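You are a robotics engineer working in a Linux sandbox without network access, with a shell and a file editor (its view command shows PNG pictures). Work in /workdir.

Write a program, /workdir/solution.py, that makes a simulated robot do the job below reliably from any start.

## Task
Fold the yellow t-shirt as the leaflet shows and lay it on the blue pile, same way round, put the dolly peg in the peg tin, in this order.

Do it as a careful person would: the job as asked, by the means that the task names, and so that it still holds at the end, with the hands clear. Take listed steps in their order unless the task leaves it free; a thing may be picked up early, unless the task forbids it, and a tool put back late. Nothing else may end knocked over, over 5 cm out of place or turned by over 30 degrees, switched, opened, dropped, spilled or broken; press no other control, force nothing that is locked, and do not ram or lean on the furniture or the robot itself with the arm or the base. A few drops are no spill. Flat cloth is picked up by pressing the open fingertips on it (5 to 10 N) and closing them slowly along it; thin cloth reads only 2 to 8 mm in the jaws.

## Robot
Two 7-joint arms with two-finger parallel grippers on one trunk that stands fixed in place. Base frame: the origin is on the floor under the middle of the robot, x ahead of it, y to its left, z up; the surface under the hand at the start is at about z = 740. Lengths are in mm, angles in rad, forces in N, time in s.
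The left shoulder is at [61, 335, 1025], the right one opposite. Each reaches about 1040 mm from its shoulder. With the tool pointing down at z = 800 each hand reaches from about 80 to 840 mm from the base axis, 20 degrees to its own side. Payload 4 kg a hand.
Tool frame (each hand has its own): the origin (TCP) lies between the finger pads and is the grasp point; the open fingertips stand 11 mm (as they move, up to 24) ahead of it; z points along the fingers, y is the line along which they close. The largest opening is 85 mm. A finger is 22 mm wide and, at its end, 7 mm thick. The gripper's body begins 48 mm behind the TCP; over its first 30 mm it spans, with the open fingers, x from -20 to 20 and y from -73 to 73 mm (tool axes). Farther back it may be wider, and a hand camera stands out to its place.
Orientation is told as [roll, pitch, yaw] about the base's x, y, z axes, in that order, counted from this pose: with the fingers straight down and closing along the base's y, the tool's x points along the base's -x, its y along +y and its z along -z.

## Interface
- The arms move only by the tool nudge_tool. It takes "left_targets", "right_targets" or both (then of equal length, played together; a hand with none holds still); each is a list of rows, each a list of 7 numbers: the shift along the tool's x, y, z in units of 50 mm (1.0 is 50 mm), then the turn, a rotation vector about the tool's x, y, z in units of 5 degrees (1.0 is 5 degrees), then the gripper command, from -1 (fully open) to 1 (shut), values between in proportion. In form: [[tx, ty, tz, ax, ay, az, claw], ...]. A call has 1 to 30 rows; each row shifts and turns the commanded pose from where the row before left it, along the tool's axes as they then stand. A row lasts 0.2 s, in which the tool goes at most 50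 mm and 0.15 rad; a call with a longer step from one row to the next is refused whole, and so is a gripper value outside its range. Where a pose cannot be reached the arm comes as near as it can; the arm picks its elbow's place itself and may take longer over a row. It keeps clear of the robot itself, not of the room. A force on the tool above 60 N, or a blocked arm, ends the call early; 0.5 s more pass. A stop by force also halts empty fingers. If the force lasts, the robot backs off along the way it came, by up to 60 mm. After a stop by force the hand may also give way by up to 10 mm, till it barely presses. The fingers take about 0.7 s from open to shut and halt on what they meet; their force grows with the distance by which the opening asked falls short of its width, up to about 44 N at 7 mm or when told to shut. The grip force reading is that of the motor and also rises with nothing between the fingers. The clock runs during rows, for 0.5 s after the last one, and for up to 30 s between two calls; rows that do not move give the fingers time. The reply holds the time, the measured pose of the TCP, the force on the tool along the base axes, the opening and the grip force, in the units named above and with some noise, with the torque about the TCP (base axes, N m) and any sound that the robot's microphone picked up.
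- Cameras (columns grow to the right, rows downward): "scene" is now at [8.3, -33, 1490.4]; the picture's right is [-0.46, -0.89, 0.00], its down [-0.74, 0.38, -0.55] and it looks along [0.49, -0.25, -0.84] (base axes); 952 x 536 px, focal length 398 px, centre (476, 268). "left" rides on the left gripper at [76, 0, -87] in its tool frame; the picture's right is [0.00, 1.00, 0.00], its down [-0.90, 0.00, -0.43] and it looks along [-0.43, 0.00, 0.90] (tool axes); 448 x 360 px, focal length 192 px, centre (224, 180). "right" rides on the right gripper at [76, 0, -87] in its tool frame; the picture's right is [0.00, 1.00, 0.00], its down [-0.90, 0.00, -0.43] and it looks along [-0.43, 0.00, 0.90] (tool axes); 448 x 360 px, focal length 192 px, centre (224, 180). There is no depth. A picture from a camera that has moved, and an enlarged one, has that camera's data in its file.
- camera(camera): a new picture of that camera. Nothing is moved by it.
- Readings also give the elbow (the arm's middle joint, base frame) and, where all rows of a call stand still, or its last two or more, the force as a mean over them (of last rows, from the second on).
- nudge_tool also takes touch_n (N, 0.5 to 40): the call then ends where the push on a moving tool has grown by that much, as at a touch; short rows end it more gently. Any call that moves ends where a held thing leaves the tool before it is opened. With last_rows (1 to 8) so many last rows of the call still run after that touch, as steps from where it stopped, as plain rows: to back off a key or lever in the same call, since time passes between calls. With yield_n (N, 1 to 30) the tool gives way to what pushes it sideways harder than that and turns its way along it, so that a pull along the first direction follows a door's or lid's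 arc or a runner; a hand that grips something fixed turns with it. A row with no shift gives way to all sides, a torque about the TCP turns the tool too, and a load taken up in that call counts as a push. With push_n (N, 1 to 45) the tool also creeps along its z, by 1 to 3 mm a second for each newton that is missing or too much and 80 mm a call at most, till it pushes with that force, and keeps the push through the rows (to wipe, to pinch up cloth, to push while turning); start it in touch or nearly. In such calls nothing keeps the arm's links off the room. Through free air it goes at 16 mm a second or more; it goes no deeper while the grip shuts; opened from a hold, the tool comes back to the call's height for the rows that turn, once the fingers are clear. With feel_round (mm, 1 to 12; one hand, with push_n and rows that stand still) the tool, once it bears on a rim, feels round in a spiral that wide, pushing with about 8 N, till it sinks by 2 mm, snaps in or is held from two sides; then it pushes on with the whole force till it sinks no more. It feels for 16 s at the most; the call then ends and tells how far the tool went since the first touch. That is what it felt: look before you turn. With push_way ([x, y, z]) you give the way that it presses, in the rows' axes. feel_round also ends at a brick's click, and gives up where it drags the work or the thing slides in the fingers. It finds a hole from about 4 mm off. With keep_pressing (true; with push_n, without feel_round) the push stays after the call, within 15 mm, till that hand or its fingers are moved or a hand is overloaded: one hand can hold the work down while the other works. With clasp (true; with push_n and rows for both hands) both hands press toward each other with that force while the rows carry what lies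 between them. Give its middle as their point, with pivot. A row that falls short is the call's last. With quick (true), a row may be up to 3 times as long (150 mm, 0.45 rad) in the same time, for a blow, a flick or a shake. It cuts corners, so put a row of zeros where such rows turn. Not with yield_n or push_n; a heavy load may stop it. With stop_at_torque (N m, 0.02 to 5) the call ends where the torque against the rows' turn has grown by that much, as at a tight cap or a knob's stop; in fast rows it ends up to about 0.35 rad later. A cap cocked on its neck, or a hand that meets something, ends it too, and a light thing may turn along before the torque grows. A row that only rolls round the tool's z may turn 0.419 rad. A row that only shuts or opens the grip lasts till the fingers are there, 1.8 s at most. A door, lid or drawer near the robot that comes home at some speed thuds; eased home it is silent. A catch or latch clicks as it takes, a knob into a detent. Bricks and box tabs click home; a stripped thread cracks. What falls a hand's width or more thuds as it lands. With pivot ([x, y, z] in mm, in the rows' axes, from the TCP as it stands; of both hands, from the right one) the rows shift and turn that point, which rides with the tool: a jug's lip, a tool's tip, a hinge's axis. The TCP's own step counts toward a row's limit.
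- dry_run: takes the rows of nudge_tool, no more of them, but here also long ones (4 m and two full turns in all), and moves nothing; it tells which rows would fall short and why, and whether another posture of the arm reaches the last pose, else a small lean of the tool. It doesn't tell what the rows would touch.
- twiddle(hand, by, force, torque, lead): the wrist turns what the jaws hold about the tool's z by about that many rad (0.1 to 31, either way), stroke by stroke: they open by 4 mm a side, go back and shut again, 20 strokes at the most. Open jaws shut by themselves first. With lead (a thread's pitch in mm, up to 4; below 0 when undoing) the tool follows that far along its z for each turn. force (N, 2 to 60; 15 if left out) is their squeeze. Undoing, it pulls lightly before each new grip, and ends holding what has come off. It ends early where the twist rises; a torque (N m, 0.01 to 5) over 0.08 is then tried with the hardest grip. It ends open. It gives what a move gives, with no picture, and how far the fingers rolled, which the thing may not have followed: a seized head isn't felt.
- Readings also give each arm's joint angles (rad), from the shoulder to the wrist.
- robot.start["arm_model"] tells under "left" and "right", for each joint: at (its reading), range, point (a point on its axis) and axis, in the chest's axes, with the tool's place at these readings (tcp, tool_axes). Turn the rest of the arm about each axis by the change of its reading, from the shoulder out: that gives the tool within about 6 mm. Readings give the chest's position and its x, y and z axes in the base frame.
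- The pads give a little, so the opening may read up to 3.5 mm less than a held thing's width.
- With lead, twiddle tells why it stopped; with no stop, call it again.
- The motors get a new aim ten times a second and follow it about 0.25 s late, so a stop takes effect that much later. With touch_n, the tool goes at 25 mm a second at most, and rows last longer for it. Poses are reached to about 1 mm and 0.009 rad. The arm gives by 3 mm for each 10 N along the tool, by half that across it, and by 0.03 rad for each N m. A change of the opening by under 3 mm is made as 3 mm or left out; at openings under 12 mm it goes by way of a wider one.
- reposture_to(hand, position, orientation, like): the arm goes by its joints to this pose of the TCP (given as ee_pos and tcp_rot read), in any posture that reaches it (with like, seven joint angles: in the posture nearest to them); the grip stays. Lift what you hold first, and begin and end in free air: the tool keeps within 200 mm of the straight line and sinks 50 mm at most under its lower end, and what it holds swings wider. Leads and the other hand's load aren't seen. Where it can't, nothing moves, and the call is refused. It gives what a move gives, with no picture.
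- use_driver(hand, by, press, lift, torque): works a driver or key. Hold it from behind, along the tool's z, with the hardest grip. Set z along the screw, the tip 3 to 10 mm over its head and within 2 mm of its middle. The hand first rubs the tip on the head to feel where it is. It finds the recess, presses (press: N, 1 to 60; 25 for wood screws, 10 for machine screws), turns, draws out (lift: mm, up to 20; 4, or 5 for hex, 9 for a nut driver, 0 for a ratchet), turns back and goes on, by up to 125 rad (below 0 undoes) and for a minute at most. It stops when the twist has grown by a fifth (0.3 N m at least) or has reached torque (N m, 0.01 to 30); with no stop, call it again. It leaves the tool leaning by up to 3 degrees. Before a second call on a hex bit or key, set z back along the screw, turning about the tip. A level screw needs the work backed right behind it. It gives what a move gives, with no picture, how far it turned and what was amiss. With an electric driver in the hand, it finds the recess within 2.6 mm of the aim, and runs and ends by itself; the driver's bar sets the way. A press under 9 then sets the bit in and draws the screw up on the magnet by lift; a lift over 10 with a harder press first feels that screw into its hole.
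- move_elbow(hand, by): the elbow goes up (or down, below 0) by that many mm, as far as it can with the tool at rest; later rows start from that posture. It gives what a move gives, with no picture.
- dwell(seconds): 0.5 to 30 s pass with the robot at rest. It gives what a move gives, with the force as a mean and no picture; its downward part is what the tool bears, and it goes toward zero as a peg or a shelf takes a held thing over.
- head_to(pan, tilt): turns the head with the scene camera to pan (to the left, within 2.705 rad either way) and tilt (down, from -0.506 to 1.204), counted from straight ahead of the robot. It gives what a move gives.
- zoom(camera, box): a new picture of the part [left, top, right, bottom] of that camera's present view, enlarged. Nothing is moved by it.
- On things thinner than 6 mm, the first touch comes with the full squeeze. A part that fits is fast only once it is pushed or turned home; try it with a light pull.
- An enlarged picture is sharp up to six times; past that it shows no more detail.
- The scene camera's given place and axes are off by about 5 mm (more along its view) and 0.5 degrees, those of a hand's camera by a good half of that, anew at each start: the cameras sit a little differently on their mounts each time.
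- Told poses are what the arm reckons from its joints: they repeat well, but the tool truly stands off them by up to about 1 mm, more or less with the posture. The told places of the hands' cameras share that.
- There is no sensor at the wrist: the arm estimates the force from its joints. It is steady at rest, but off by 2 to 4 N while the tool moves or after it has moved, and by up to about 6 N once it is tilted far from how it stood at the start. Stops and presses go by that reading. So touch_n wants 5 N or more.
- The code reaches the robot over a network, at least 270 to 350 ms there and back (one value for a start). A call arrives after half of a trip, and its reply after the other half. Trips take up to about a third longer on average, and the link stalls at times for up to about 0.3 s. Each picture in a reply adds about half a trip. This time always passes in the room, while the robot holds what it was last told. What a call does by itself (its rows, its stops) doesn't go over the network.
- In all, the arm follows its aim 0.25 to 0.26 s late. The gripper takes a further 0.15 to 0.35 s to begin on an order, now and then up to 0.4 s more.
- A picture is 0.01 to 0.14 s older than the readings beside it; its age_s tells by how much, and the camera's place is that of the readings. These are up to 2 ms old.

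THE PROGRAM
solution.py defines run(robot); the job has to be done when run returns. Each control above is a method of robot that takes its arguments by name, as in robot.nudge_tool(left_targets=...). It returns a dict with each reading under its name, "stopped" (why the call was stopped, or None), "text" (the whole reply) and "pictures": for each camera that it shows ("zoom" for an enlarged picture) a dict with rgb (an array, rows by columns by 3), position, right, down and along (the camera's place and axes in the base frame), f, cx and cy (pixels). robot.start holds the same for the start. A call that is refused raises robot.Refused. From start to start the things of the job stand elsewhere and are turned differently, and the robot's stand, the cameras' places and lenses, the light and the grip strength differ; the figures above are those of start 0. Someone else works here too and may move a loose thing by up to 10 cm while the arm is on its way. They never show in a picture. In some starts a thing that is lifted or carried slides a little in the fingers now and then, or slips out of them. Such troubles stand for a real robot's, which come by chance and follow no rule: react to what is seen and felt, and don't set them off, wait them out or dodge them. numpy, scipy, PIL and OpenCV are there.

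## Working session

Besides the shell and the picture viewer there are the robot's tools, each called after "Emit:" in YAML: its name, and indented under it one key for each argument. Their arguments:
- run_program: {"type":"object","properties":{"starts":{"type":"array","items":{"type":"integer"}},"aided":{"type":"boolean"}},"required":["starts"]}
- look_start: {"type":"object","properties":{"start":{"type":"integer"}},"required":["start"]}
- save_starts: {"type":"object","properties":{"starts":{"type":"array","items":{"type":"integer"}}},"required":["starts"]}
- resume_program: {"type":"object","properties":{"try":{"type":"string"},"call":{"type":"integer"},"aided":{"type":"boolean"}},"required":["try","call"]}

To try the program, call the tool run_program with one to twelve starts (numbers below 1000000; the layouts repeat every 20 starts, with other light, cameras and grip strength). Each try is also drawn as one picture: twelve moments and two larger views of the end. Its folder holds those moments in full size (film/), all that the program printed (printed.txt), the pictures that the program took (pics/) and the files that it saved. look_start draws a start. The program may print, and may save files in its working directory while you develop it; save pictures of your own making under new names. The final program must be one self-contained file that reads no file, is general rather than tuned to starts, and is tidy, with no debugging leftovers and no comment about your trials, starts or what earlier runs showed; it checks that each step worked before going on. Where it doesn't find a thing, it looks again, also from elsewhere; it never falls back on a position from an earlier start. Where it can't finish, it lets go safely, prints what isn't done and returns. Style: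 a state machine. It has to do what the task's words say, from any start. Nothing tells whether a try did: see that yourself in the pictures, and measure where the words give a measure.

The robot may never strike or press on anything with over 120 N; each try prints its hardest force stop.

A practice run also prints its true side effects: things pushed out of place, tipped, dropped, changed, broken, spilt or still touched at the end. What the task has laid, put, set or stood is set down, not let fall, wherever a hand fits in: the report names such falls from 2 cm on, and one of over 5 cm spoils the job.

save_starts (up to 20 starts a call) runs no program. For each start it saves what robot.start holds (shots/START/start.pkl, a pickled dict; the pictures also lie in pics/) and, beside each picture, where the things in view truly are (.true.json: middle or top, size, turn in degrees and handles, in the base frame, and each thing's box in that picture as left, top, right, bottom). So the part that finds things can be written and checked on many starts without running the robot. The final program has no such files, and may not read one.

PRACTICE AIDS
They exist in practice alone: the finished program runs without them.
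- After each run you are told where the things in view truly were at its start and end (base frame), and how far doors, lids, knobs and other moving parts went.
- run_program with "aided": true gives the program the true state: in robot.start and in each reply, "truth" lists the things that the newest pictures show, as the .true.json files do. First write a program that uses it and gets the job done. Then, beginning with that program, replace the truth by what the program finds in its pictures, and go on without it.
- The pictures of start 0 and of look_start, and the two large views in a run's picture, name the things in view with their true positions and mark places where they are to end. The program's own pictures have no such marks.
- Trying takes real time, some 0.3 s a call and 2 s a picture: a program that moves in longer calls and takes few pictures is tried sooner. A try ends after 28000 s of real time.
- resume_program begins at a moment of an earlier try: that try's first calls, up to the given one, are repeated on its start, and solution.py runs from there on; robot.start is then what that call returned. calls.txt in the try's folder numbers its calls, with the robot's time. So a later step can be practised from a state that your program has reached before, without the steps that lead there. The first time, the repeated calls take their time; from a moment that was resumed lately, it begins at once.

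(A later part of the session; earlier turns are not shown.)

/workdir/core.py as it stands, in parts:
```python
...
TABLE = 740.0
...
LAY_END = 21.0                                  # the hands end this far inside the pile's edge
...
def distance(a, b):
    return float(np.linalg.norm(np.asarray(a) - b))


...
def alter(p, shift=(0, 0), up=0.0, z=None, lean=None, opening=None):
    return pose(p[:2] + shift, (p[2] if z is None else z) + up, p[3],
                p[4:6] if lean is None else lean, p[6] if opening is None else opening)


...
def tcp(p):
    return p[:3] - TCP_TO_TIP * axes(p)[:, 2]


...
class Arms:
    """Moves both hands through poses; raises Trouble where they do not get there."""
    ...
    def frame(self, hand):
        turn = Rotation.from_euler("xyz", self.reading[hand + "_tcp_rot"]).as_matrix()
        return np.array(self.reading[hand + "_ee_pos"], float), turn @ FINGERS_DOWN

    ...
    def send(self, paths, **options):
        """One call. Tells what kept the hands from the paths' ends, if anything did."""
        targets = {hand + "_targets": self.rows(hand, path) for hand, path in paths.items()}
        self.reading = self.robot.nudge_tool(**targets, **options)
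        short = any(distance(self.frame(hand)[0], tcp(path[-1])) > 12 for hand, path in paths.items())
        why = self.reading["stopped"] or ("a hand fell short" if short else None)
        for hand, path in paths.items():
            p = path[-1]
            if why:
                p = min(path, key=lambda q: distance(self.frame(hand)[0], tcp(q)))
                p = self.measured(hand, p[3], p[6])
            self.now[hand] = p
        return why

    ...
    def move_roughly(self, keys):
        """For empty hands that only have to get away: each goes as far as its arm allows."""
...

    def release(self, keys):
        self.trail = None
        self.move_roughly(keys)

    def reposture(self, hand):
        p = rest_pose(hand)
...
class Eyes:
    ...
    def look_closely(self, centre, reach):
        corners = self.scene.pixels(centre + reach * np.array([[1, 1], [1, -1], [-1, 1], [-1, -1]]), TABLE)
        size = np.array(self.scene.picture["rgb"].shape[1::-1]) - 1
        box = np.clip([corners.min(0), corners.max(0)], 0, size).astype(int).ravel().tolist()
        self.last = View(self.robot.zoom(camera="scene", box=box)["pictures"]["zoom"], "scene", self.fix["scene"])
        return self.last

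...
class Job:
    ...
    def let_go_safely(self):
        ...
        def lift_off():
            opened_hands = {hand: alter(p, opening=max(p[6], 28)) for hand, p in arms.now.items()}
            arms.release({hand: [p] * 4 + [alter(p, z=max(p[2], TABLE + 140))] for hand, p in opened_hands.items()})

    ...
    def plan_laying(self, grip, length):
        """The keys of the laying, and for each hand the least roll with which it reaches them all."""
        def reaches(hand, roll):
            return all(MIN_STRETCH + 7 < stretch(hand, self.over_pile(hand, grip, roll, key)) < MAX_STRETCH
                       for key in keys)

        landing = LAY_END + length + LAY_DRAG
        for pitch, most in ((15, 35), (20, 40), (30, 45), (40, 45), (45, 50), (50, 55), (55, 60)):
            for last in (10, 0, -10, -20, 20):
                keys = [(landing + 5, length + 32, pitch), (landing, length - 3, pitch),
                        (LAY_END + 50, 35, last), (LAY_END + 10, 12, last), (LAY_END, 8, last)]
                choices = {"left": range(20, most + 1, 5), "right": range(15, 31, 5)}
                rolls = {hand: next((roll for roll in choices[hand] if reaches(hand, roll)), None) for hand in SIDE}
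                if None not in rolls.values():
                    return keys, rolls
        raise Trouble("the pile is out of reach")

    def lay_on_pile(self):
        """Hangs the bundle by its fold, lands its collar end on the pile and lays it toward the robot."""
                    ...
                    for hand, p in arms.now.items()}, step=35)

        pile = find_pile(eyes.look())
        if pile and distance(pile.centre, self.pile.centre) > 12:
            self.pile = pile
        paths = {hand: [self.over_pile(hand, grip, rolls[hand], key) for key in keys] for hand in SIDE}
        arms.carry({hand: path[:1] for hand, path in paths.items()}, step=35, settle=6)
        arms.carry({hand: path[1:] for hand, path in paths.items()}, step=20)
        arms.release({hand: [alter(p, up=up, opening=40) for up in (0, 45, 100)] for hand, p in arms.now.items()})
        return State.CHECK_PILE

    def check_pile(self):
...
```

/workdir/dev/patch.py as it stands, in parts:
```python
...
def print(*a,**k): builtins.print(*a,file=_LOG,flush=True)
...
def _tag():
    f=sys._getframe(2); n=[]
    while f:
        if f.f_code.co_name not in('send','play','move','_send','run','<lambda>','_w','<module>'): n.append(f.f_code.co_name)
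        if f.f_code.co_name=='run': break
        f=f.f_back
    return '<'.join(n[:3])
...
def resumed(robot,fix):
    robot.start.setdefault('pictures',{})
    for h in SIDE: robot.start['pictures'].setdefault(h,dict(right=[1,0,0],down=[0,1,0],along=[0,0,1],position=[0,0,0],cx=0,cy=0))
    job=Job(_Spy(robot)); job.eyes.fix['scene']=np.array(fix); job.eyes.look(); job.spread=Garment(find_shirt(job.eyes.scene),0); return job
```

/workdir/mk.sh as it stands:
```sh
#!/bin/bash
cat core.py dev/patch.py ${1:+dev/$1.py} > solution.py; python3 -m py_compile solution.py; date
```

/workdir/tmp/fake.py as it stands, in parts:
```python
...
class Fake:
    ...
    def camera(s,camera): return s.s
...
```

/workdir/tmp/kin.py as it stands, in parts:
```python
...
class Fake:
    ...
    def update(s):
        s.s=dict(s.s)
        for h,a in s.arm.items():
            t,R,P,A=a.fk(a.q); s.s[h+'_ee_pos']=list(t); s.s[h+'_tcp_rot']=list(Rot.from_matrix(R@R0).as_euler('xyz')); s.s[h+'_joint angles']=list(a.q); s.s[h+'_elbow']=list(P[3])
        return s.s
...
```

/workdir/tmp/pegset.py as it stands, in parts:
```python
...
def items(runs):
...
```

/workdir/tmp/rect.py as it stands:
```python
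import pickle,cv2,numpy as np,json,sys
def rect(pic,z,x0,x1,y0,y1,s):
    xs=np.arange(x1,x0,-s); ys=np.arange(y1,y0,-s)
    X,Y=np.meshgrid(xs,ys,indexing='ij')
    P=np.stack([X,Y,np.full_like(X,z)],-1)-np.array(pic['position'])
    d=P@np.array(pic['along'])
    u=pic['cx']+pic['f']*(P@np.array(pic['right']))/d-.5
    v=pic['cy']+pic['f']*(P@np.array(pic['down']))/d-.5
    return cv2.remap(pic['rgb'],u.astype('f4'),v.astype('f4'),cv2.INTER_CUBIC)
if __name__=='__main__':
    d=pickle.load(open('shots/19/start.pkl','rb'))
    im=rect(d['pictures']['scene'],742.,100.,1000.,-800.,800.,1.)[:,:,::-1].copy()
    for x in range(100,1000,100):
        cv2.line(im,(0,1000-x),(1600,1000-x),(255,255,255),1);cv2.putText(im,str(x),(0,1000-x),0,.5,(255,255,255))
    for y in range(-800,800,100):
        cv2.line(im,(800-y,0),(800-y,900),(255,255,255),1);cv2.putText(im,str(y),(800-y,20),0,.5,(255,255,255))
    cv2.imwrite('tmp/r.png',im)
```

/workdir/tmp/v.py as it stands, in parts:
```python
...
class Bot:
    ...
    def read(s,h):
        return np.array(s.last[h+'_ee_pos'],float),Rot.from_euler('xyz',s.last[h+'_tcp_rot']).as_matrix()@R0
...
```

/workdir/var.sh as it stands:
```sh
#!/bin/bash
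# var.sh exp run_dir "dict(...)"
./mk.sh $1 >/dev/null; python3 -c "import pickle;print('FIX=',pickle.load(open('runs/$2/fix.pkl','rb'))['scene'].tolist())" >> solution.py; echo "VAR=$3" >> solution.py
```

Emit:
run_program:
  starts: [80,81,83,85,86,88,89,93,94,95,96,98]
  aided: true

```text
start 80: the program ran to its end; ended at 301 s after 126 calls; force stops 0; side effects: none; picture: runs/020_start80/film.png
truly, at the start (base frame, mm): yellow t-shirt middle [542.0, -52.0, 742.0], its own corners (two of the hem, then the upper outer ends) [[306.0, 108.0, 742.0], [315.0, -225.0, 742.0], [664.0, -301.0, 743.0], [650.0, 203.0, 743.0]], the middle of its top edge [745.0, -46.0, 742.0], 100% lying open; dolly peg middle [459.0, 180.0, 748.0], turned -19.0 degrees; peg tin top [665.0, -450.0, 744.0], turned -90.0 degrees; folded blue t-shirt middle [457.0, -426.0, 771.0], turned -83.0 degrees; folded blue t-shirt middle [457.0, -419.0, 750.0], turned -86.0 degrees; peg tin middle [665.0, -450.0, 757.0], turned -90.0 degrees
truly, at the end (base frame, mm): yellow t-shirt middle [428.0, -420.0, 793.0], its own corners (two of the hem, then the upper outer ends) [[507.0, -355.0, 789.0], [526.0, -441.0, 788.0], [468.0, -365.0, 796.0], [475.0, -458.0, 793.0]], the middle of its top edge [544.0, -411.0, 783.0], 29% lying open; dolly peg middle [666.0, -450.0, 752.0], turned -91.0 degrees; peg tin top [666.0, -450.0, 744.0], turned -90.0 degrees; folded blue t-shirt middle [457.0, -426.0, 771.0], turned -83.0 degrees; folded blue t-shirt middle [457.0, -419.0, 750.0], turned -86.0 degrees; peg tin middle [666.0, -450.0, 757.0], turned -90.0 degrees

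start 81: the program ran to its end; ended at 292 s after 107 calls; force stops 0; side effects: none; picture: runs/020_start81/film.png
truly, at the start (base frame, mm): yellow t-shirt middle [472.0, 58.0, 742.0], its own corners (two of the hem, then the upper outer ends) [[228.0, 205.0, 742.0], [255.0, -127.0, 742.0], [607.0, -184.0, 743.0], [565.0, 319.0, 743.0]], the middle of its top edge [674.0, 75.0, 742.0], 100% lying open; dolly peg middle [427.0, 313.0, 748.0], turned -19.0 degrees; peg tin top [565.0, -400.0, 744.0], turned -90.0 degrees; folded blue t-shirt middle [383.0, -426.0, 771.0], turned -89.0 degrees; peg tin middle [565.0, -400.0, 757.0], turned -90.0 degrees; folded blue t-shirt middle [382.0, -423.0, 750.0], turned -92.0 degrees; leaflet middle [805.0, -50.0, 873.0], turned -93.0 degrees
truly, at the end (base frame, mm): yellow t-shirt middle [369.0, -425.0, 796.0], its own corners (two of the hem, then the upper outer ends) [[454.0, -382.0, 787.0], [441.0, -470.0, 789.0], [396.0, -380.0, 796.0], [406.0, -470.0, 799.0]], the middle of its top edge [483.0, -433.0, 783.0], 28% lying open; dolly peg middle [565.0, -399.0, 752.0], turned -90.0 degrees; peg tin top [565.0, -400.0, 744.0], turned -90.0 degrees; folded blue t-shirt middle [383.0, -426.0, 771.0], turned -89.0 degrees; folded blue t-shirt middle [382.0, -423.0, 750.0], turned -92.0 degrees; peg tin middle [565.0, -400.0, 757.0], turned -90.0 degrees

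start 83: the program ran to its end; ended at 298 s after 114 calls; force stops 0; side effects: none; picture: runs/020_start83/film.png
truly, at the start (base frame, mm): yellow t-shirt middle [578.0, -29.0, 742.0], its own corners (two of the hem, then the upper outer ends) [[349.0, 140.0, 742.0], [345.0, -193.0, 742.0], [690.0, -283.0, 743.0], [696.0, 222.0, 743.0]], the middle of its top edge [781.0, -32.0, 742.0], 100% lying open; dolly peg middle [383.0, 363.0, 748.0], turned -163.0 degrees; peg tin top [665.0, -500.0, 744.0], turned -90.0 degrees; folded blue t-shirt middle [459.0, -515.0, 771.0], turned -86.0 degrees; folded blue t-shirt middle [460.0, -509.0, 750.0], turned -88.0 degrees; peg tin middle [665.0, -500.0, 757.0], turned -90.0 degrees; leaflet middle [918.0, -258.0, 873.0], turned -88.0 degrees
truly, at the end (base frame, mm): yellow t-shirt middle [444.0, -517.0, 795.0], its own corners (two of the hem, then the upper outer ends) [[538.0, -457.0, 793.0], [539.0, -542.0, 786.0], [484.0, -468.0, 804.0], [483.0, -550.0, 796.0]], the middle of its top edge [552.0, -514.0, 783.0], 28% lying open; dolly peg middle [666.0, -501.0, 752.0], turned 90.0 degrees; peg tin top [665.0, -500.0, 744.0], turned -90.0 degrees; folded blue t-shirt middle [459.0, -515.0, 771.0], turned -86.0 degrees; folded blue t-shirt middle [460.0, -509.0, 750.0], turned -88.0 degrees; peg tin middle [665.0, -500.0, 757.0], turned -90.0 degrees

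start 85: the program ran to its end; ended at 327 s after 133 calls; force stops 0; side effects: none; picture: runs/020_start85/film.png
truly, at the start (base frame, mm): yellow t-shirt middle [533.0, -109.0, 742.0], its own corners (two of the hem, then the upper outer ends) [[300.0, 55.0, 742.0], [303.0, -278.0, 742.0], [650.0, -360.0, 743.0], [645.0, 145.0, 743.0]], the middle of its top edge [736.0, -107.0, 742.0], 100% lying open; dolly peg middle [392.0, 236.0, 748.0], turned -58.0 degrees; peg tin top [615.0, -500.0, 744.0], turned -90.0 degrees; folded blue t-shirt middle [406.0, -457.0, 771.0], turned -104.0 degrees; folded blue t-shirt middle [404.0, -455.0, 750.0], turned -107.0 degrees; peg tin middle [615.0, -500.0, 757.0], turned -90.0 degrees; leaflet middle [849.0, -171.0, 873.0], turned -94.0 degrees
truly, at the end (base frame, mm): yellow t-shirt middle [389.0, -449.0, 794.0], its own corners (two of the hem, then the upper outer ends) [[497.0, -425.0, 786.0], [469.0, -502.0, 789.0], [432.0, -409.0, 797.0], [401.0, -495.0, 790.0]], the middle of its top edge [496.0, -483.0, 783.0], 28% lying open; dolly peg middle [615.0, -498.0, 752.0], turned -90.0 degrees; peg tin top [615.0, -500.0, 744.0], turned -90.0 degrees; folded blue t-shirt middle [406.0, -457.0, 771.0], turned -104.0 degrees; folded blue t-shirt middle [404.0, -455.0, 750.0], turned -107.0 degrees; peg tin middle [615.0, -500.0, 757.0], turned -90.0 degrees

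start 86: the program ran to its end; ended at 297 s after 126 calls; force stops 0; side effects: none; picture: runs/020_start86/film.png
truly, at the start (base frame, mm): yellow t-shirt middle [469.0, 37.0, 742.0], its own corners (two of the hem, then the upper outer ends) [[238.0, 204.0, 742.0], [237.0, -129.0, 742.0], [583.0, -216.0, 743.0], [585.0, 289.0, 743.0]], the middle of its top edge [672.0, 36.0, 742.0], 100% lying open; dolly peg middle [292.0, 329.0, 748.0], turned -128.0 degrees; peg tin top [565.0, -350.0, 744.0], turned -90.0 degrees; folded blue t-shirt middle [339.0, -274.0, 771.0], turned -93.0 degrees; peg tin middle [565.0, -350.0, 757.0], turned -90.0 degrees; folded blue t-shirt middle [337.0, -273.0, 750.0], turned -95.0 degrees; leaflet middle [819.0, -48.0, 873.0], turned -90.0 degrees
truly, at the end (base frame, mm): yellow t-shirt middle [308.0, -276.0, 795.0], its own corners (two of the hem, then the upper outer ends) [[409.0, -244.0, 791.0], [371.0, -295.0, 805.0], [358.0, -230.0, 795.0], [332.0, -338.0, 796.0]], the middle of its top edge [409.0, -289.0, 784.0], 25% lying open; dolly peg middle [565.0, -349.0, 752.0], turned -90.0 degrees; peg tin top [565.0, -350.0, 744.0], turned -90.0 degrees; folded blue t-shirt middle [339.0, -274.0, 771.0], turned -93.0 degrees; peg tin middle [565.0, -350.0, 757.0], turned -90.0 degrees; folded blue t-shirt middle [337.0, -273.0, 750.0], turned -95.0 degrees

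start 88: the program ran to its end; ended at 278 s after 107 calls; force stops 0; side effects: none; picture: runs/020_start88/film.png
truly, at the start (base frame, mm): yellow t-shirt middle [439.0, 69.0, 742.0], its own corners (two of the hem, then the upper outer ends) [[212.0, 242.0, 742.0], [203.0, -91.0, 742.0], [547.0, -187.0, 743.0], [561.0, 318.0, 743.0]], the middle of its top edge [642.0, 63.0, 742.0], 100% lying open; dolly peg middle [435.0, 383.0, 748.0], turned -42.0 degrees; peg tin top [565.0, -350.0, 744.0], turned -90.0 degrees; peg tin middle [565.0, -350.0, 757.0], turned -90.0 degrees; leaflet middle [811.0, 17.0, 873.0], turned -89.0 degrees; folded blue t-shirt middle [379.0, -364.0, 771.0], turned -91.0 degrees; folded blue t-shirt middle [377.0, -363.0, 750.0], turned -94.0 degrees
truly, at the end (base frame, mm): yellow t-shirt middle [360.0, -365.0, 795.0], its own corners (two of the hem, then the upper outer ends) [[467.0, -315.0, 793.0], [441.0, -395.0, 795.0], [381.0, -320.0, 794.0], [379.0, -412.0, 790.0]], the middle of its top edge [464.0, -372.0, 784.0], 26% lying open; dolly peg middle [563.0, -350.0, 752.0], turned -90.0 degrees; peg tin top [565.0, -350.0, 744.0], turned -90.0 degrees; folded blue t-shirt middle [378.0, -364.0, 771.0], turned -92.0 degrees; folded blue t-shirt middle [377.0, -363.0, 750.0], turned -94.0 degrees; peg tin middle [565.0, -350.0, 757.0], turned -90.0 degrees

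start 89: the program ran to its end; ended at 321 s after 126 calls; force stops 0; side effects: none; picture: runs/020_start89/film.png
truly, at the start (base frame, mm): yellow t-shirt middle [483.0, 53.0, 742.0], its own corners (two of the hem, then the upper outer ends) [[255.0, 224.0, 742.0], [248.0, -109.0, 742.0], [592.0, -202.0, 743.0], [603.0, 302.0, 743.0]], the middle of its top edge [686.0, 48.0, 742.0], 100% lying open; dolly peg middle [285.0, 287.0, 748.0], turned -123.0 degrees; peg tin top [615.0, -400.0, 744.0], turned -90.0 degrees; folded blue t-shirt middle [402.0, -415.0, 771.0], turned -100.0 degrees; folded blue t-shirt middle [401.0, -417.0, 750.0], turned -102.0 degrees; peg tin middle [615.0, -400.0, 757.0], turned -90.0 degrees; leaflet middle [869.0, -146.0, 873.0], turned -86.0 degrees
truly, at the end (base frame, mm): yellow t-shirt middle [391.0, -411.0, 795.0], its own corners (two of the hem, then the upper outer ends) [[475.0, -392.0, 796.0], [471.0, -470.0, 787.0], [452.0, -379.0, 801.0], [419.0, -455.0, 795.0]], the middle of its top edge [496.0, -437.0, 783.0], 27% lying open; dolly peg middle [613.0, -401.0, 752.0], turned -90.0 degrees; peg tin top [615.0, -400.0, 744.0], turned -90.0 degrees; folded blue t-shirt middle [402.0, -415.0, 771.0], turned -100.0 degrees; folded blue t-shirt middle [401.0, -417.0, 750.0], turned -102.0 degrees; peg tin middle [615.0, -400.0, 757.0], turned -90.0 degrees

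start 93: the program ran to its end; ended at 301 s after 126 calls; force stops 0; side effects: none; picture: runs/020_start93/film.png
truly, at the start (base frame, mm): yellow t-shirt middle [440.0, 64.0, 742.0], its own corners (two of the hem, then the upper outer ends) [[195.0, 209.0, 742.0], [224.0, -122.0, 742.0], [576.0, -178.0, 743.0], [532.0, 325.0, 743.0]], the middle of its top edge [642.0, 81.0, 742.0], 100% lying open; dolly peg middle [304.0, 363.0, 748.0], turned 109.0 degrees; peg tin top [565.0, -350.0, 744.0], turned -90.0 degrees; folded blue t-shirt middle [366.0, -313.0, 771.0], turned -74.0 degrees; folded blue t-shirt middle [364.0, -304.0, 750.0], turned -77.0 degrees; peg tin middle [565.0, -350.0, 757.0], turned -90.0 degrees; leaflet middle [819.0, 61.0, 873.0], turned -89.0 degrees
truly, at the end (base frame, mm): yellow t-shirt middle [332.0, -333.0, 794.0], its own corners (two of the hem, then the upper outer ends) [[403.0, -274.0, 794.0], [413.0, -342.0, 794.0], [353.0, -285.0, 800.0], [376.0, -366.0, 794.0]], the middle of its top edge [438.0, -313.0, 783.0], 27% lying open; dolly peg middle [564.0, -349.0, 752.0], turned 89.0 degrees; peg tin top [565.0, -350.0, 744.0], turned -90.0 degrees; folded blue t-shirt middle [366.0, -313.0, 771.0], turned -74.0 degrees; folded blue t-shirt middle [364.0, -304.0, 750.0], turned -77.0 degrees; peg tin middle [565.0, -350.0, 757.0], turned -90.0 degrees

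start 94: the program ran to its end; ended at 393 s after 130 calls; force stops 0; side effects: none; picture: runs/020_start94/film.png
truly, at the start (base frame, mm): yellow t-shirt middle [549.0, -119.0, 742.0], its own corners (two of the hem, then the upper outer ends) [[338.0, 73.0, 742.0], [300.0, -257.0, 742.0], [634.0, -383.0, 743.0], [692.0, 119.0, 743.0]], the middle of its top edge [751.0, -142.0, 742.0], 100% lying open; dolly peg middle [383.0, 164.0, 748.0], turned 134.0 degrees; peg tin top [665.0, -550.0, 744.0], turned -90.0 degrees; folded blue t-shirt middle [439.0, -575.0, 771.0], turned -88.0 degrees; folded blue t-shirt middle [437.0, -571.0, 750.0], turned -91.0 degrees; peg tin middle [665.0, -550.0, 757.0], turned -90.0 degrees
truly, at the end (base frame, mm): yellow t-shirt middle [472.0, -14.0, 753.0], its own corners (two of the hem, then the upper outer ends) [[371.0, 14.0, 746.0], [375.0, -39.0, 744.0], [451.0, 30.0, 752.0], [443.0, -47.0, 757.0]], the middle of its top edge [367.0, -30.0, 742.0], 25% lying open; dolly peg middle [654.0, 310.0, 748.0], turned 90.0 degrees; peg tin top [665.0, -550.0, 744.0], turned -90.0 degrees; folded blue t-shirt middle [439.0, -575.0, 771.0], turned -88.0 degrees; folded blue t-shirt middle [437.0, -571.0, 750.0], turned -91.0 degrees; peg tin middle [665.0, -550.0, 757.0], turned -90.0 degrees

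start 95: the program ran to its end; ended at 292 s after 107 calls; force stops 0; side effects: none; picture: runs/020_start95/film.png
truly, at the start (base frame, mm): yellow t-shirt middle [466.0, 60.0, 742.0], its own corners (two of the hem, then the upper outer ends) [[235.0, 226.0, 742.0], [235.0, -107.0, 742.0], [581.0, -193.0, 743.0], [581.0, 312.0, 743.0]], the middle of its top edge [669.0, 60.0, 742.0], 100% lying open; dolly peg middle [367.0, 401.0, 748.0], turned -172.0 degrees; peg tin top [565.0, -350.0, 744.0], turned -90.0 degrees; folded blue t-shirt middle [367.0, -334.0, 771.0], turned -69.0 degrees; peg tin middle [565.0, -350.0, 757.0], turned -90.0 degrees; folded blue t-shirt middle [365.0, -330.0, 750.0], turned -72.0 degrees; leaflet middle [816.0, -55.0, 873.0], turned -91.0 degrees
truly, at the end (base frame, mm): yellow t-shirt middle [349.0, -341.0, 796.0], its own corners (two of the hem, then the upper outer ends) [[424.0, -295.0, 789.0], [425.0, -328.0, 789.0], [364.0, -279.0, 802.0], [425.0, -376.0, 797.0]], the middle of its top edge [457.0, -310.0, 783.0], 25% lying open; dolly peg middle [564.0, -349.0, 752.0], turned 89.0 degrees; peg tin top [565.0, -350.0, 744.0], turned -90.0 degrees; folded blue t-shirt middle [367.0, -334.0, 771.0], turned -69.0 degrees; folded blue t-shirt middle [365.0, -330.0, 750.0], turned -72.0 degrees; peg tin middle [565.0, -350.0, 757.0], turned -90.0 degrees

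start 96: the program ran to its end; ended at 325 s after 127 calls; force stops 0; side effects: none; picture: runs/020_start96/film.png
truly, at the start (base frame, mm): yellow t-shirt middle [458.0, -29.0, 742.0], its own corners (two of the hem, then the upper outer ends) [[220.0, 128.0, 742.0], [234.0, -205.0, 742.0], [583.0, -276.0, 743.0], [562.0, 228.0, 743.0]], the middle of its top edge [661.0, -20.0, 742.0], 100% lying open; dolly peg middle [390.0, 320.0, 748.0], turned 38.0 degrees; peg tin top [565.0, -450.0, 744.0], turned -90.0 degrees; leaflet middle [802.0, -49.0, 873.0], turned -89.0 degrees; folded blue t-shirt middle [367.0, -467.0, 771.0], turned -101.0 degrees; folded blue t-shirt middle [365.0, -467.0, 750.0], turned -104.0 degrees; peg tin middle [565.0, -450.0, 757.0], turned -90.0 degrees
truly, at the end (base frame, mm): yellow t-shirt middle [336.0, -445.0, 793.0], its own corners (two of the hem, then the upper outer ends) [[439.0, -414.0, 786.0], [404.0, -483.0, 793.0], [362.0, -405.0, 794.0], [363.0, -498.0, 794.0]], the middle of its top edge [449.0, -466.0, 783.0], 27% lying open; dolly peg middle [565.0, -446.0, 752.0], turned 90.0 degrees; peg tin top [565.0, -450.0, 744.0], turned -90.0 degrees; folded blue t-shirt middle [366.0, -467.0, 771.0], turned -101.0 degrees; folded blue t-shirt middle [365.0, -467.0, 750.0], turned -104.0 degrees; peg tin middle [565.0, -450.0, 757.0], turned -90.0 degrees

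start 98: the program ran to its end; ended at 291 s after 108 calls; force stops 0; side effects: none; picture: runs/020_start98/film.png
truly, at the start (base frame, mm): yellow t-shirt middle [497.0, -7.0, 742.0], its own corners (two of the hem, then the upper outer ends) [[266.0, 160.0, 742.0], [266.0, -173.0, 742.0], [612.0, -259.0, 743.0], [612.0, 245.0, 743.0]], the middle of its top edge [700.0, -7.0, 742.0], 100% lying open; dolly peg middle [459.0, 395.0, 748.0], turned -46.0 degrees; peg tin top [615.0, -400.0, 744.0], turned -90.0 degrees; folded blue t-shirt middle [380.0, -356.0, 771.0], turned -90.0 degrees; folded blue t-shirt middle [379.0, -354.0, 750.0], turned -93.0 degrees; peg tin middle [615.0, -400.0, 757.0], turned -90.0 degrees; leaflet middle [879.0, 8.0, 873.0], turned -90.0 degrees
truly, at the end (base frame, mm): yellow t-shirt middle [366.0, -353.0, 794.0], its own corners (two of the hem, then the upper outer ends) [[460.0, -319.0, 790.0], [455.0, -397.0, 789.0], [395.0, -309.0, 795.0], [409.0, -385.0, 792.0]], the middle of its top edge [479.0, -360.0, 783.0], 28% lying open; dolly peg middle [615.0, -400.0, 752.0], turned -90.0 degrees; peg tin top [615.0, -400.0, 744.0], turned -90.0 degrees; folded blue t-shirt middle [380.0, -356.0, 771.0], turned -90.0 degrees; folded blue t-shirt middle [379.0, -354.0, 750.0], turned -93.0 degrees; peg tin middle [615.0, -400.0, 757.0], turned -90.0 degrees
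```

```bash
cd /workdir && python3 tmp/ev.py 020 | cut -c1-200; for s in 80 86 93 96 94; do echo == $s; grep -E "TEXT" runs/020_start$s/log.txt | grep -v touch_down | cut -c1-300 | head -2; done; python3 tmp/top.py 020 1900 1.15 i=-1
```

```text
80 flat 326,438 strip L86,88 R89,89 bun 177x234 | -127,-76 86,-75 78,104 -126,96 neck 88,4 top 813
81 flat 325,440 strip L83,89 R90,89 bun 177x232 | -108,-81 90,-96 95,89 -100,93 neck 99,-8 top 817
83 flat 325,435 strip L98,88 R90,88 bun 185x226 | -117,-87 86,-101 84,97 -118,74 neck 92,-5 top 815
       1 x SEARCH with_hands_raised
       1 x SEARCH with_head_turned
85 flat 325,439 strip L86,88 R88,88 bun 176x226 | -119,-77 92,-81 91,86 -114,86 neck 93,-3 top 814
       1 x SEARCH with_hands_raised
       1 x SEARCH with_head_turned
86 flat 328,437 strip L88,88 R75,88 bun 172x224 | -124,-82 77,-84 75,78 -128,67 neck 70,-11 top 819
88 flat 326,435 strip L92,84 R81,83 bun 174x222 | -116,-83 83,-90 70,101 -110,79 neck 86,-3 top 819
89 flat 325,437 strip L96,86 R86,85 bun 177x226 | -108,-77 95,-84 95,92 -112,83 neck 95,-5 top 817
93 flat 326,430 strip L90,82 R89,83 bun 177x225 | -136,-92 71,-96 67,78 -139,67 neck 69,-18 top 819
       1 x Not done: an edge of the shirt lies 30 mm off the pile's.
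94 flat 325,431 strip L101,89 R88,89 bun 175x231 | 151,486 137,638 -41,655 -65,491 neck -52,547 top 779
       4 x SEARCH with_hands_raised
       4 x Could not turn it over onto the pile: a hand fell short
       1 x Not done: turn it over onto the pile; check that it lies square on the pile; find the peg; bring the peg within reach of the right hand; put the peg in the tin
95 flat 328,441 strip L86,80 R85,80 bun 165x228 | -114,-74 86,-89 86,87 -108,79 neck 92,-9 top 817
96 flat 324,437 strip L88,89 R86,88 bun 173x229 | -128,-72 80,-69 65,113 -135,92 neck 81,16 top 814
       1 x Not done: an edge of the shirt lies 26 mm off the pile's.
98 flat 324,435 strip L90,89 R91,89 bun 180x227 | -106,-87 94,-93 92,97 -113,82 neck 99,-4 top 814
== 80
== 86
== 93
== 96
== 94
   TEXT pinch<lay_on_pile a hand fell short []
   TEXT pinch<lay_on_pile a hand fell short []
```

View /workdir/tmp/a.png

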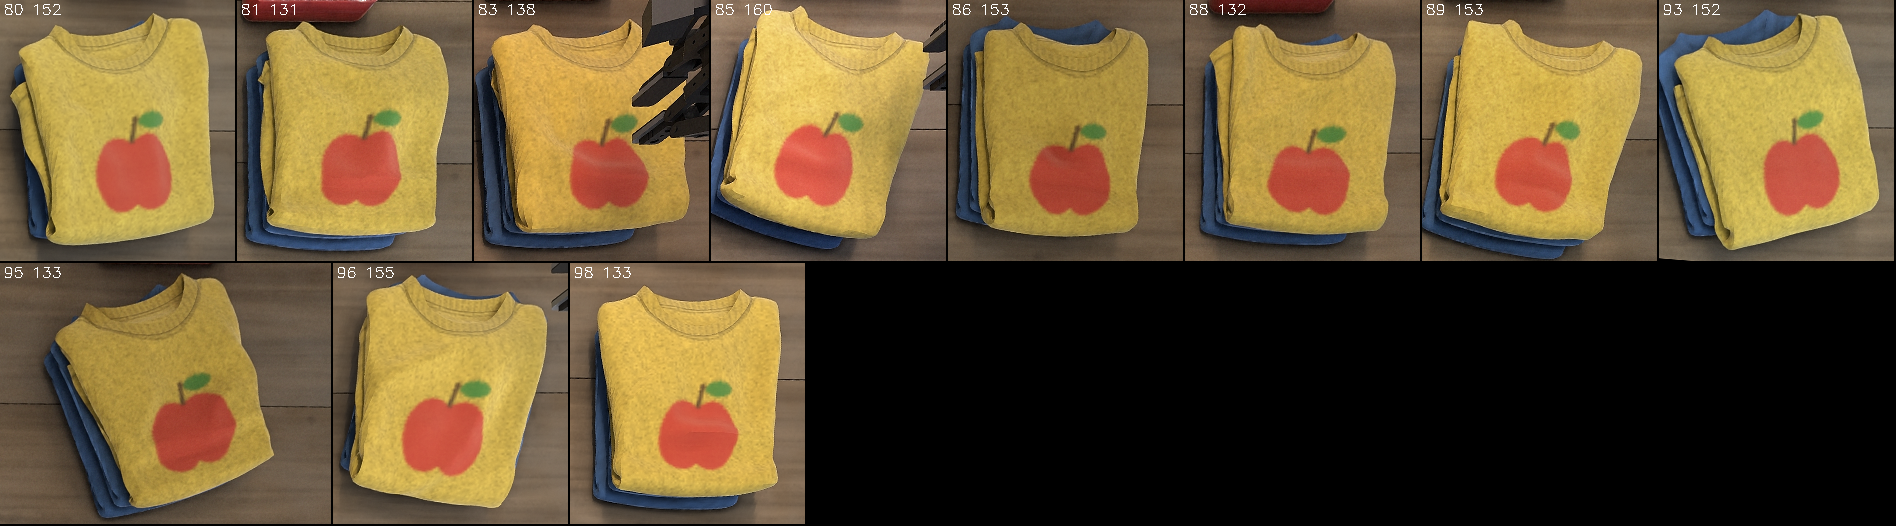

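```bash
cd /workdir && grep -A2 "^pinch<lay" runs/020_start94/log.txt | head -3 | cut -c1-140;  grep -B3 "TEXT pinch<lay" runs/020_start94/log.txt | head -3 | cut -c1-140; for s in 80 86 93 96 81 98; do echo == $s; grep -A2 -E "^carry<lay|^move_roughly<release<lay" runs/020_start$s/log.txt | grep -v '^--' | tail -6 | grep -v -E '^(carry|move)' | cut -c1-120; done; ls runs/020_start93/film; sed -n '/STATE LAY/,/STATE CHECK/p' runs/020_start93/log.txt | grep -E "^[a-z]" | cut -c1-50 | tr '\n' ';'
```

```text
pinch<lay_on_pile t=251.9 real=967 
    l [526.7  49.2 754.5  94.4   7.8  55.3  50. ] tip[526.7  49.2 754.5] F[-0.9, 1.3, 12.1] w8.8 g16.8 j[-0.34, 1.19, -0.6, 1.61, -0.63, 0.7
    r [ 534.2  -61.4  748.9 -272.3   10.   -15.7   50. ] tip[534.2 -61.4 748.9] F[-1.1, 1.0, 10.0] w8.0 g19.8 j[0.52, 0.93, 0.36, 1.43, -0.7
lay_on_pile t=245.4 real=882 
    l [528.6  61.5 757.   94.1   7.8  55.1  50. ] tip[528.6  61.7 757.3] F[0.0, 0.2, 2.4] w49.6 g0.0 j[-0.36, 1.18, -0.59, 1.61, -0.62, 0.75
    r [ 535.7  -65.6  750.8 -272.4    9.5  -15.3   50. ] tip[535.6 -66.2 750.6] F[-0.8, 0.1, 0.8] w49.1 g0.1 j[0.52, 0.92, 0.37, 1.44, -0.71
== 80
    l [ 356.1 -377.   797.1   92.5  -12.5   39.1    0. ] tip[ 358.3 -377.2  800.6] F[-1.7, -2.5, 2.6] w6.8 g30.2 j[1.07,
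    r [ 369.1 -497.4  792.8 -262.6   -8.1  -16.     0. ] tip[ 370.  -496.9  794.4] F[5.1, 0.7, 4.2] w7.6 g14.2 j[-0.45, 
    l [ 356.1 -377.   897.1   92.5  -12.5   39.1   40. ] tip[ 355.6 -376.7  893.3] F[-3.3, 0.0, 1.1] w40.0 g0.1 j[1.1, 0
    r [ 369.1 -497.4  892.8 -262.6   -8.1  -16.    40. ] tip[ 368.4 -497.7  891.3] F[2.5, 0.7, -1.7] w40.4 g0.1 j[-0.34,
== 86
    l [ 247.4 -208.5  793.8   88.6   10.7   19.5    0. ] tip[ 250.6 -209.2  797. ] F[1.6, -5.9, 2.0] w6.5 g32.1 j[0.76, 
    r [ 241.1 -324.6  795.5 -275.8    7.4  -30.6    0. ] tip[ 242.6 -325.7  796.8] F[3.7, 4.0, 5.9] w7.2 g25.9 j[-0.23, 
    l [ 247.4 -208.5  893.8   88.6   10.7   19.5   40. ] tip[ 245.4 -207.   891.3] F[0.5, -1.8, -1.1] w40.3 g0.0 j[0.74,
    r [ 241.1 -324.6  895.5 -275.8    7.4  -30.6   40. ] tip[ 239.9 -326.   893.1] F[-2.3, -0.1, -1.6] w40.3 g0.1 j[-0.0
== 93
    l [ 257.1 -278.7  793.8  102.8  -14.3   17.     0. ] tip[ 257.2 -278.1  796. ] F[2.6, 0.5, 1.8] w7.2 g17.7 j[1.33, 0
    r [ 287.4 -395.5  793.8 -253.7   -4.2  -21.9    0. ] tip[ 288.2 -395.4  795.3] F[3.4, 1.6, 3.7] w6.8 g25.7 j[-0.37, 
    l [ 257.1 -278.7  893.8  102.8  -14.3   17.    40. ] tip[ 255.7 -278.6  891.8] F[-0.9, 0.9, -0.2] w40.0 g0.1 j[1.26,
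    r [ 287.4 -395.5  893.8 -253.7   -4.2  -21.9   40. ] tip[ 287.1 -396.3  892.1] F[-2.5, 0.6, -2.4] w40.0 g0.0 j[-0.21
== 96
    l [ 287.8 -389.4  797.1   74.1    0.4   41.     0. ] tip[ 290.5 -390.2  801.3] F[0.1, -1.7, 4.7] w6.4 g30.1 j[0.93, 
    r [ 262.9 -504.2  792.8 -281.   -12.8  -12.7    0. ] tip[ 263.2 -505.1  794. ] F[4.3, 1.2, 7.0] w7.1 g23.6 j[-0.51, 
    l [ 287.8 -389.4  897.1   74.1    0.4   41.    40. ] tip[ 287.1 -388.   892.3] F[0.1, 1.6, 0.5] w40.5 g0.0 j[0.94, 0
    r [ 262.9 -504.2  892.8 -281.   -12.8  -12.7   40. ] tip[ 262.5 -504.6  890.5] F[0.1, 1.3, 0.2] w40.5 g0.1 j[-0.21, 
== 81
    l [ 288.8 -363.7  796.3   86.6   -8.5   35.2    0. ] tip[ 292.1 -361.9  798.2] F[2.0, -3.2, 3.4] w8.0 g14.4 j[1.16, 
    r [ 288.2 -485.1  792.8 -269.    -9.8  -15.     0. ] tip[ 288.3 -483.7  794.7] F[1.9, 1.0, 5.1] w8.0 g15.5 j[-0.52, 
    l [ 288.8 -363.7  896.3   86.6   -8.5   35.2   40. ] tip[ 287.3 -363.3  893.1] F[0.9, -0.6, 0.3] w40.0 g0.0 j[1.16, 
    r [ 288.2 -485.1  892.8 -269.    -9.8  -15.    40. ] tip[ 287.5 -486.3  890.8] F[0.7, 1.2, -0.4] w40.0 g0.1 j[-0.36,
== 98
    l [ 287.5 -292.8  794.6   87.    -9.    25.2    0. ] tip[ 290.7 -292.7  796.4] F[1.0, -0.3, 4.1] w8.3 g15.4 j[1.18, 
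    r [ 285.8 -417.   794.6 -268.6   -9.7  -25.     0. ] tip[ 286.6 -417.2  797.3] F[3.8, 2.0, 7.1] w7.3 g21.4 j[-0.52, 
    l [ 287.5 -292.8  894.6   87.    -9.    25.2   40. ] tip[ 286.1 -292.8  892.7] F[-0.9, 0.1, 0.1] w40.3 g0.1 j[1.15, 
    r [ 285.8 -417.   894.6 -268.6   -9.7  -25.    40. ] tip[ 285.2 -417.5  893. ] F[1.7, 0.7, 2.4] w40.3 g0.1 j[-0.39, 
00_0s.png
01_9s.png
02_34s.png
03_48s.png
04_88s.png
05_119s.png
06_156s.png
07_198s.png
08_245s.png
09_261s.png
10_299s.png
11_301s.png
lay_on_pile t=204.8 real=686 ;lay_on_pile t=206.7 real=693 ;pinch<lay_on_pile t=215.5 real=805 ;carry<pinch<lay_on_pile t=216.5 real=818 ;carry<lay_on_pile t=219.1 real=849 ;carry<lay_on_pile t=223.9 real=904 ;carry<lay_on_pile t=228.7 real=968 ;move_roughly<release<lay_on_pile t=231.1 real=998 ;
```

```bash
cd /workdir && python3 - <<'E'
s=open('core.py').read()
def rep(a,b,n=1):
    global s
    assert s.count(a)==n,(a,s.count(a)); s=s.replace(a,b)
rep('''        short = any(distance(self.frame(hand)[0], tcp(path[-1])) > 12 for hand, path in paths.items())
''','''        leeway = 30 if "push_n" in options else 12
        short = any(distance(self.frame(hand)[0], tcp(path[-1])) > leeway for hand, path in paths.items())
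''')
rep('''    def release(self, keys):
        self.trail = None
        self.move_roughly(keys)
''','''    def release(self, keys):
        """Waits at the first key pose for the fingers to open, then goes through the others."""
        self.trail = None
        self.move_roughly({hand: poses[:1] * 4 + poses for hand, poses in keys.items()})
''')
rep("[p] * 4 + [alter(p, z=max(p[2], TABLE + 140))]","[p, alter(p, z=max(p[2], TABLE + 140))]")
rep("(LAY_END + 50, 35, last), (LAY_END + 10, 12, last), (LAY_END, 8, last)]","(LAY_END + 50, 38, last), (LAY_END + 10, 17, last), (LAY_END, 14, last)]")
rep("for up in (0, 45, 100)]","for up in (3, 45, 100)]")
open('core.py','w').write(s)
E
cat >> dev/patch.py <<'E'
_rel0=Arms.release
def _rel(s,keys):
    tag=_tag()
    def look(w):
        if hasattr(s.robot,'r') and 'lay_on' in tag:
            for t in s.robot.r.camera(camera='scene').get('truth',[]):
                if t['name']=='yellow t-shirt': print('NECK',w,t['neck'],t['centre'])
    look('before'); _rel0(s,keys); look('after')
Arms.release=_rel
E
cat > dev/l1.py <<'E'
def run(robot):
    globals().update(VAR); job=resumed(robot,FIX); job.lay_on_pile(); job.check_pile(); job.eyes.look_closely(job.pile.centre+(60,0),200)
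    builtins.print(*[l for l in open('log.txt') if l.startswith(('NECK','Not'))])
E
grep -B1 -A1 " 202\.[0-9] s\| 201\.[0-9] s\| 200\.[0-9] s" runs/020_start93/calls.txt | head; grep "STATE LAY" runs/020_start93/log.txt; ./var.sh l1 020_start93 "{}"
```

```text
STATE LAY_ON_PILE t=197
```

```bash
cd /workdir && ./mk.sh && python3 tmp/mime.py | grep -c -E "Could|Not|While|TEXT|Trace"
```

```text
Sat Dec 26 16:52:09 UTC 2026
0multiprocessing.pool.RemoteTraceback: 
"""
Traceback (most recent call last):
  File "/workdir/tmp/mime.py", line 43, in one
    job.run()
    ~~~~~~~^^
  File "/workdir/solution.py", line 745, in run
    state = getattr(self, state.name.lower())()
  File "/workdir/solution.py", line 1147, in _w
    try: return f(self)
                ~^^^^^^
  File "/workdir/solution.py", line 999, in lay_on_pile
    arms.release({hand: [alter(p, up=up, opening=40) for up in (3, 45, 100)] for hand, p in arms.now.items()})
    ~~~~~~~~~~~~^^^^^^^^^^^^^^^^^^^^^^^^^^^^^^^^^^^^^^^^^^^^^^^^^^^^^^^^^^^^^^^^^^^^^^^^^^^^^^^^^^^^^^^^^^^^^^
  File "/workdir/tmp/mime.py", line 27, in release
    def release(keys): W['stage']+=1; rel(keys)
                                      ~~~^^^^^^
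  File "/workdir/solution.py", line 1198, in _rel
    look('before'); _rel0(s,keys); look('after')
    ~~~~^^^^^^^^^^
  File "/workdir/solution.py", line 1196, in look
    for t in s.robot.r.camera(camera='scene').get('truth',[]):
             ^^^^^^^^^^^^^^^^
AttributeError: 'function' object has no attribute 'camera'
"""

The above exception was the direct cause of the following exception:

Traceback (most recent call last):
  File "/workdir/tmp/mime.py", line 48, in <module>
    for s in p.map(one,range(20),1): print(s.replace("'",''))
             ~~~~~^^^^^^^^^^^^^^^^^
AttributeError: 'function' object has no attribute 'camera'
```

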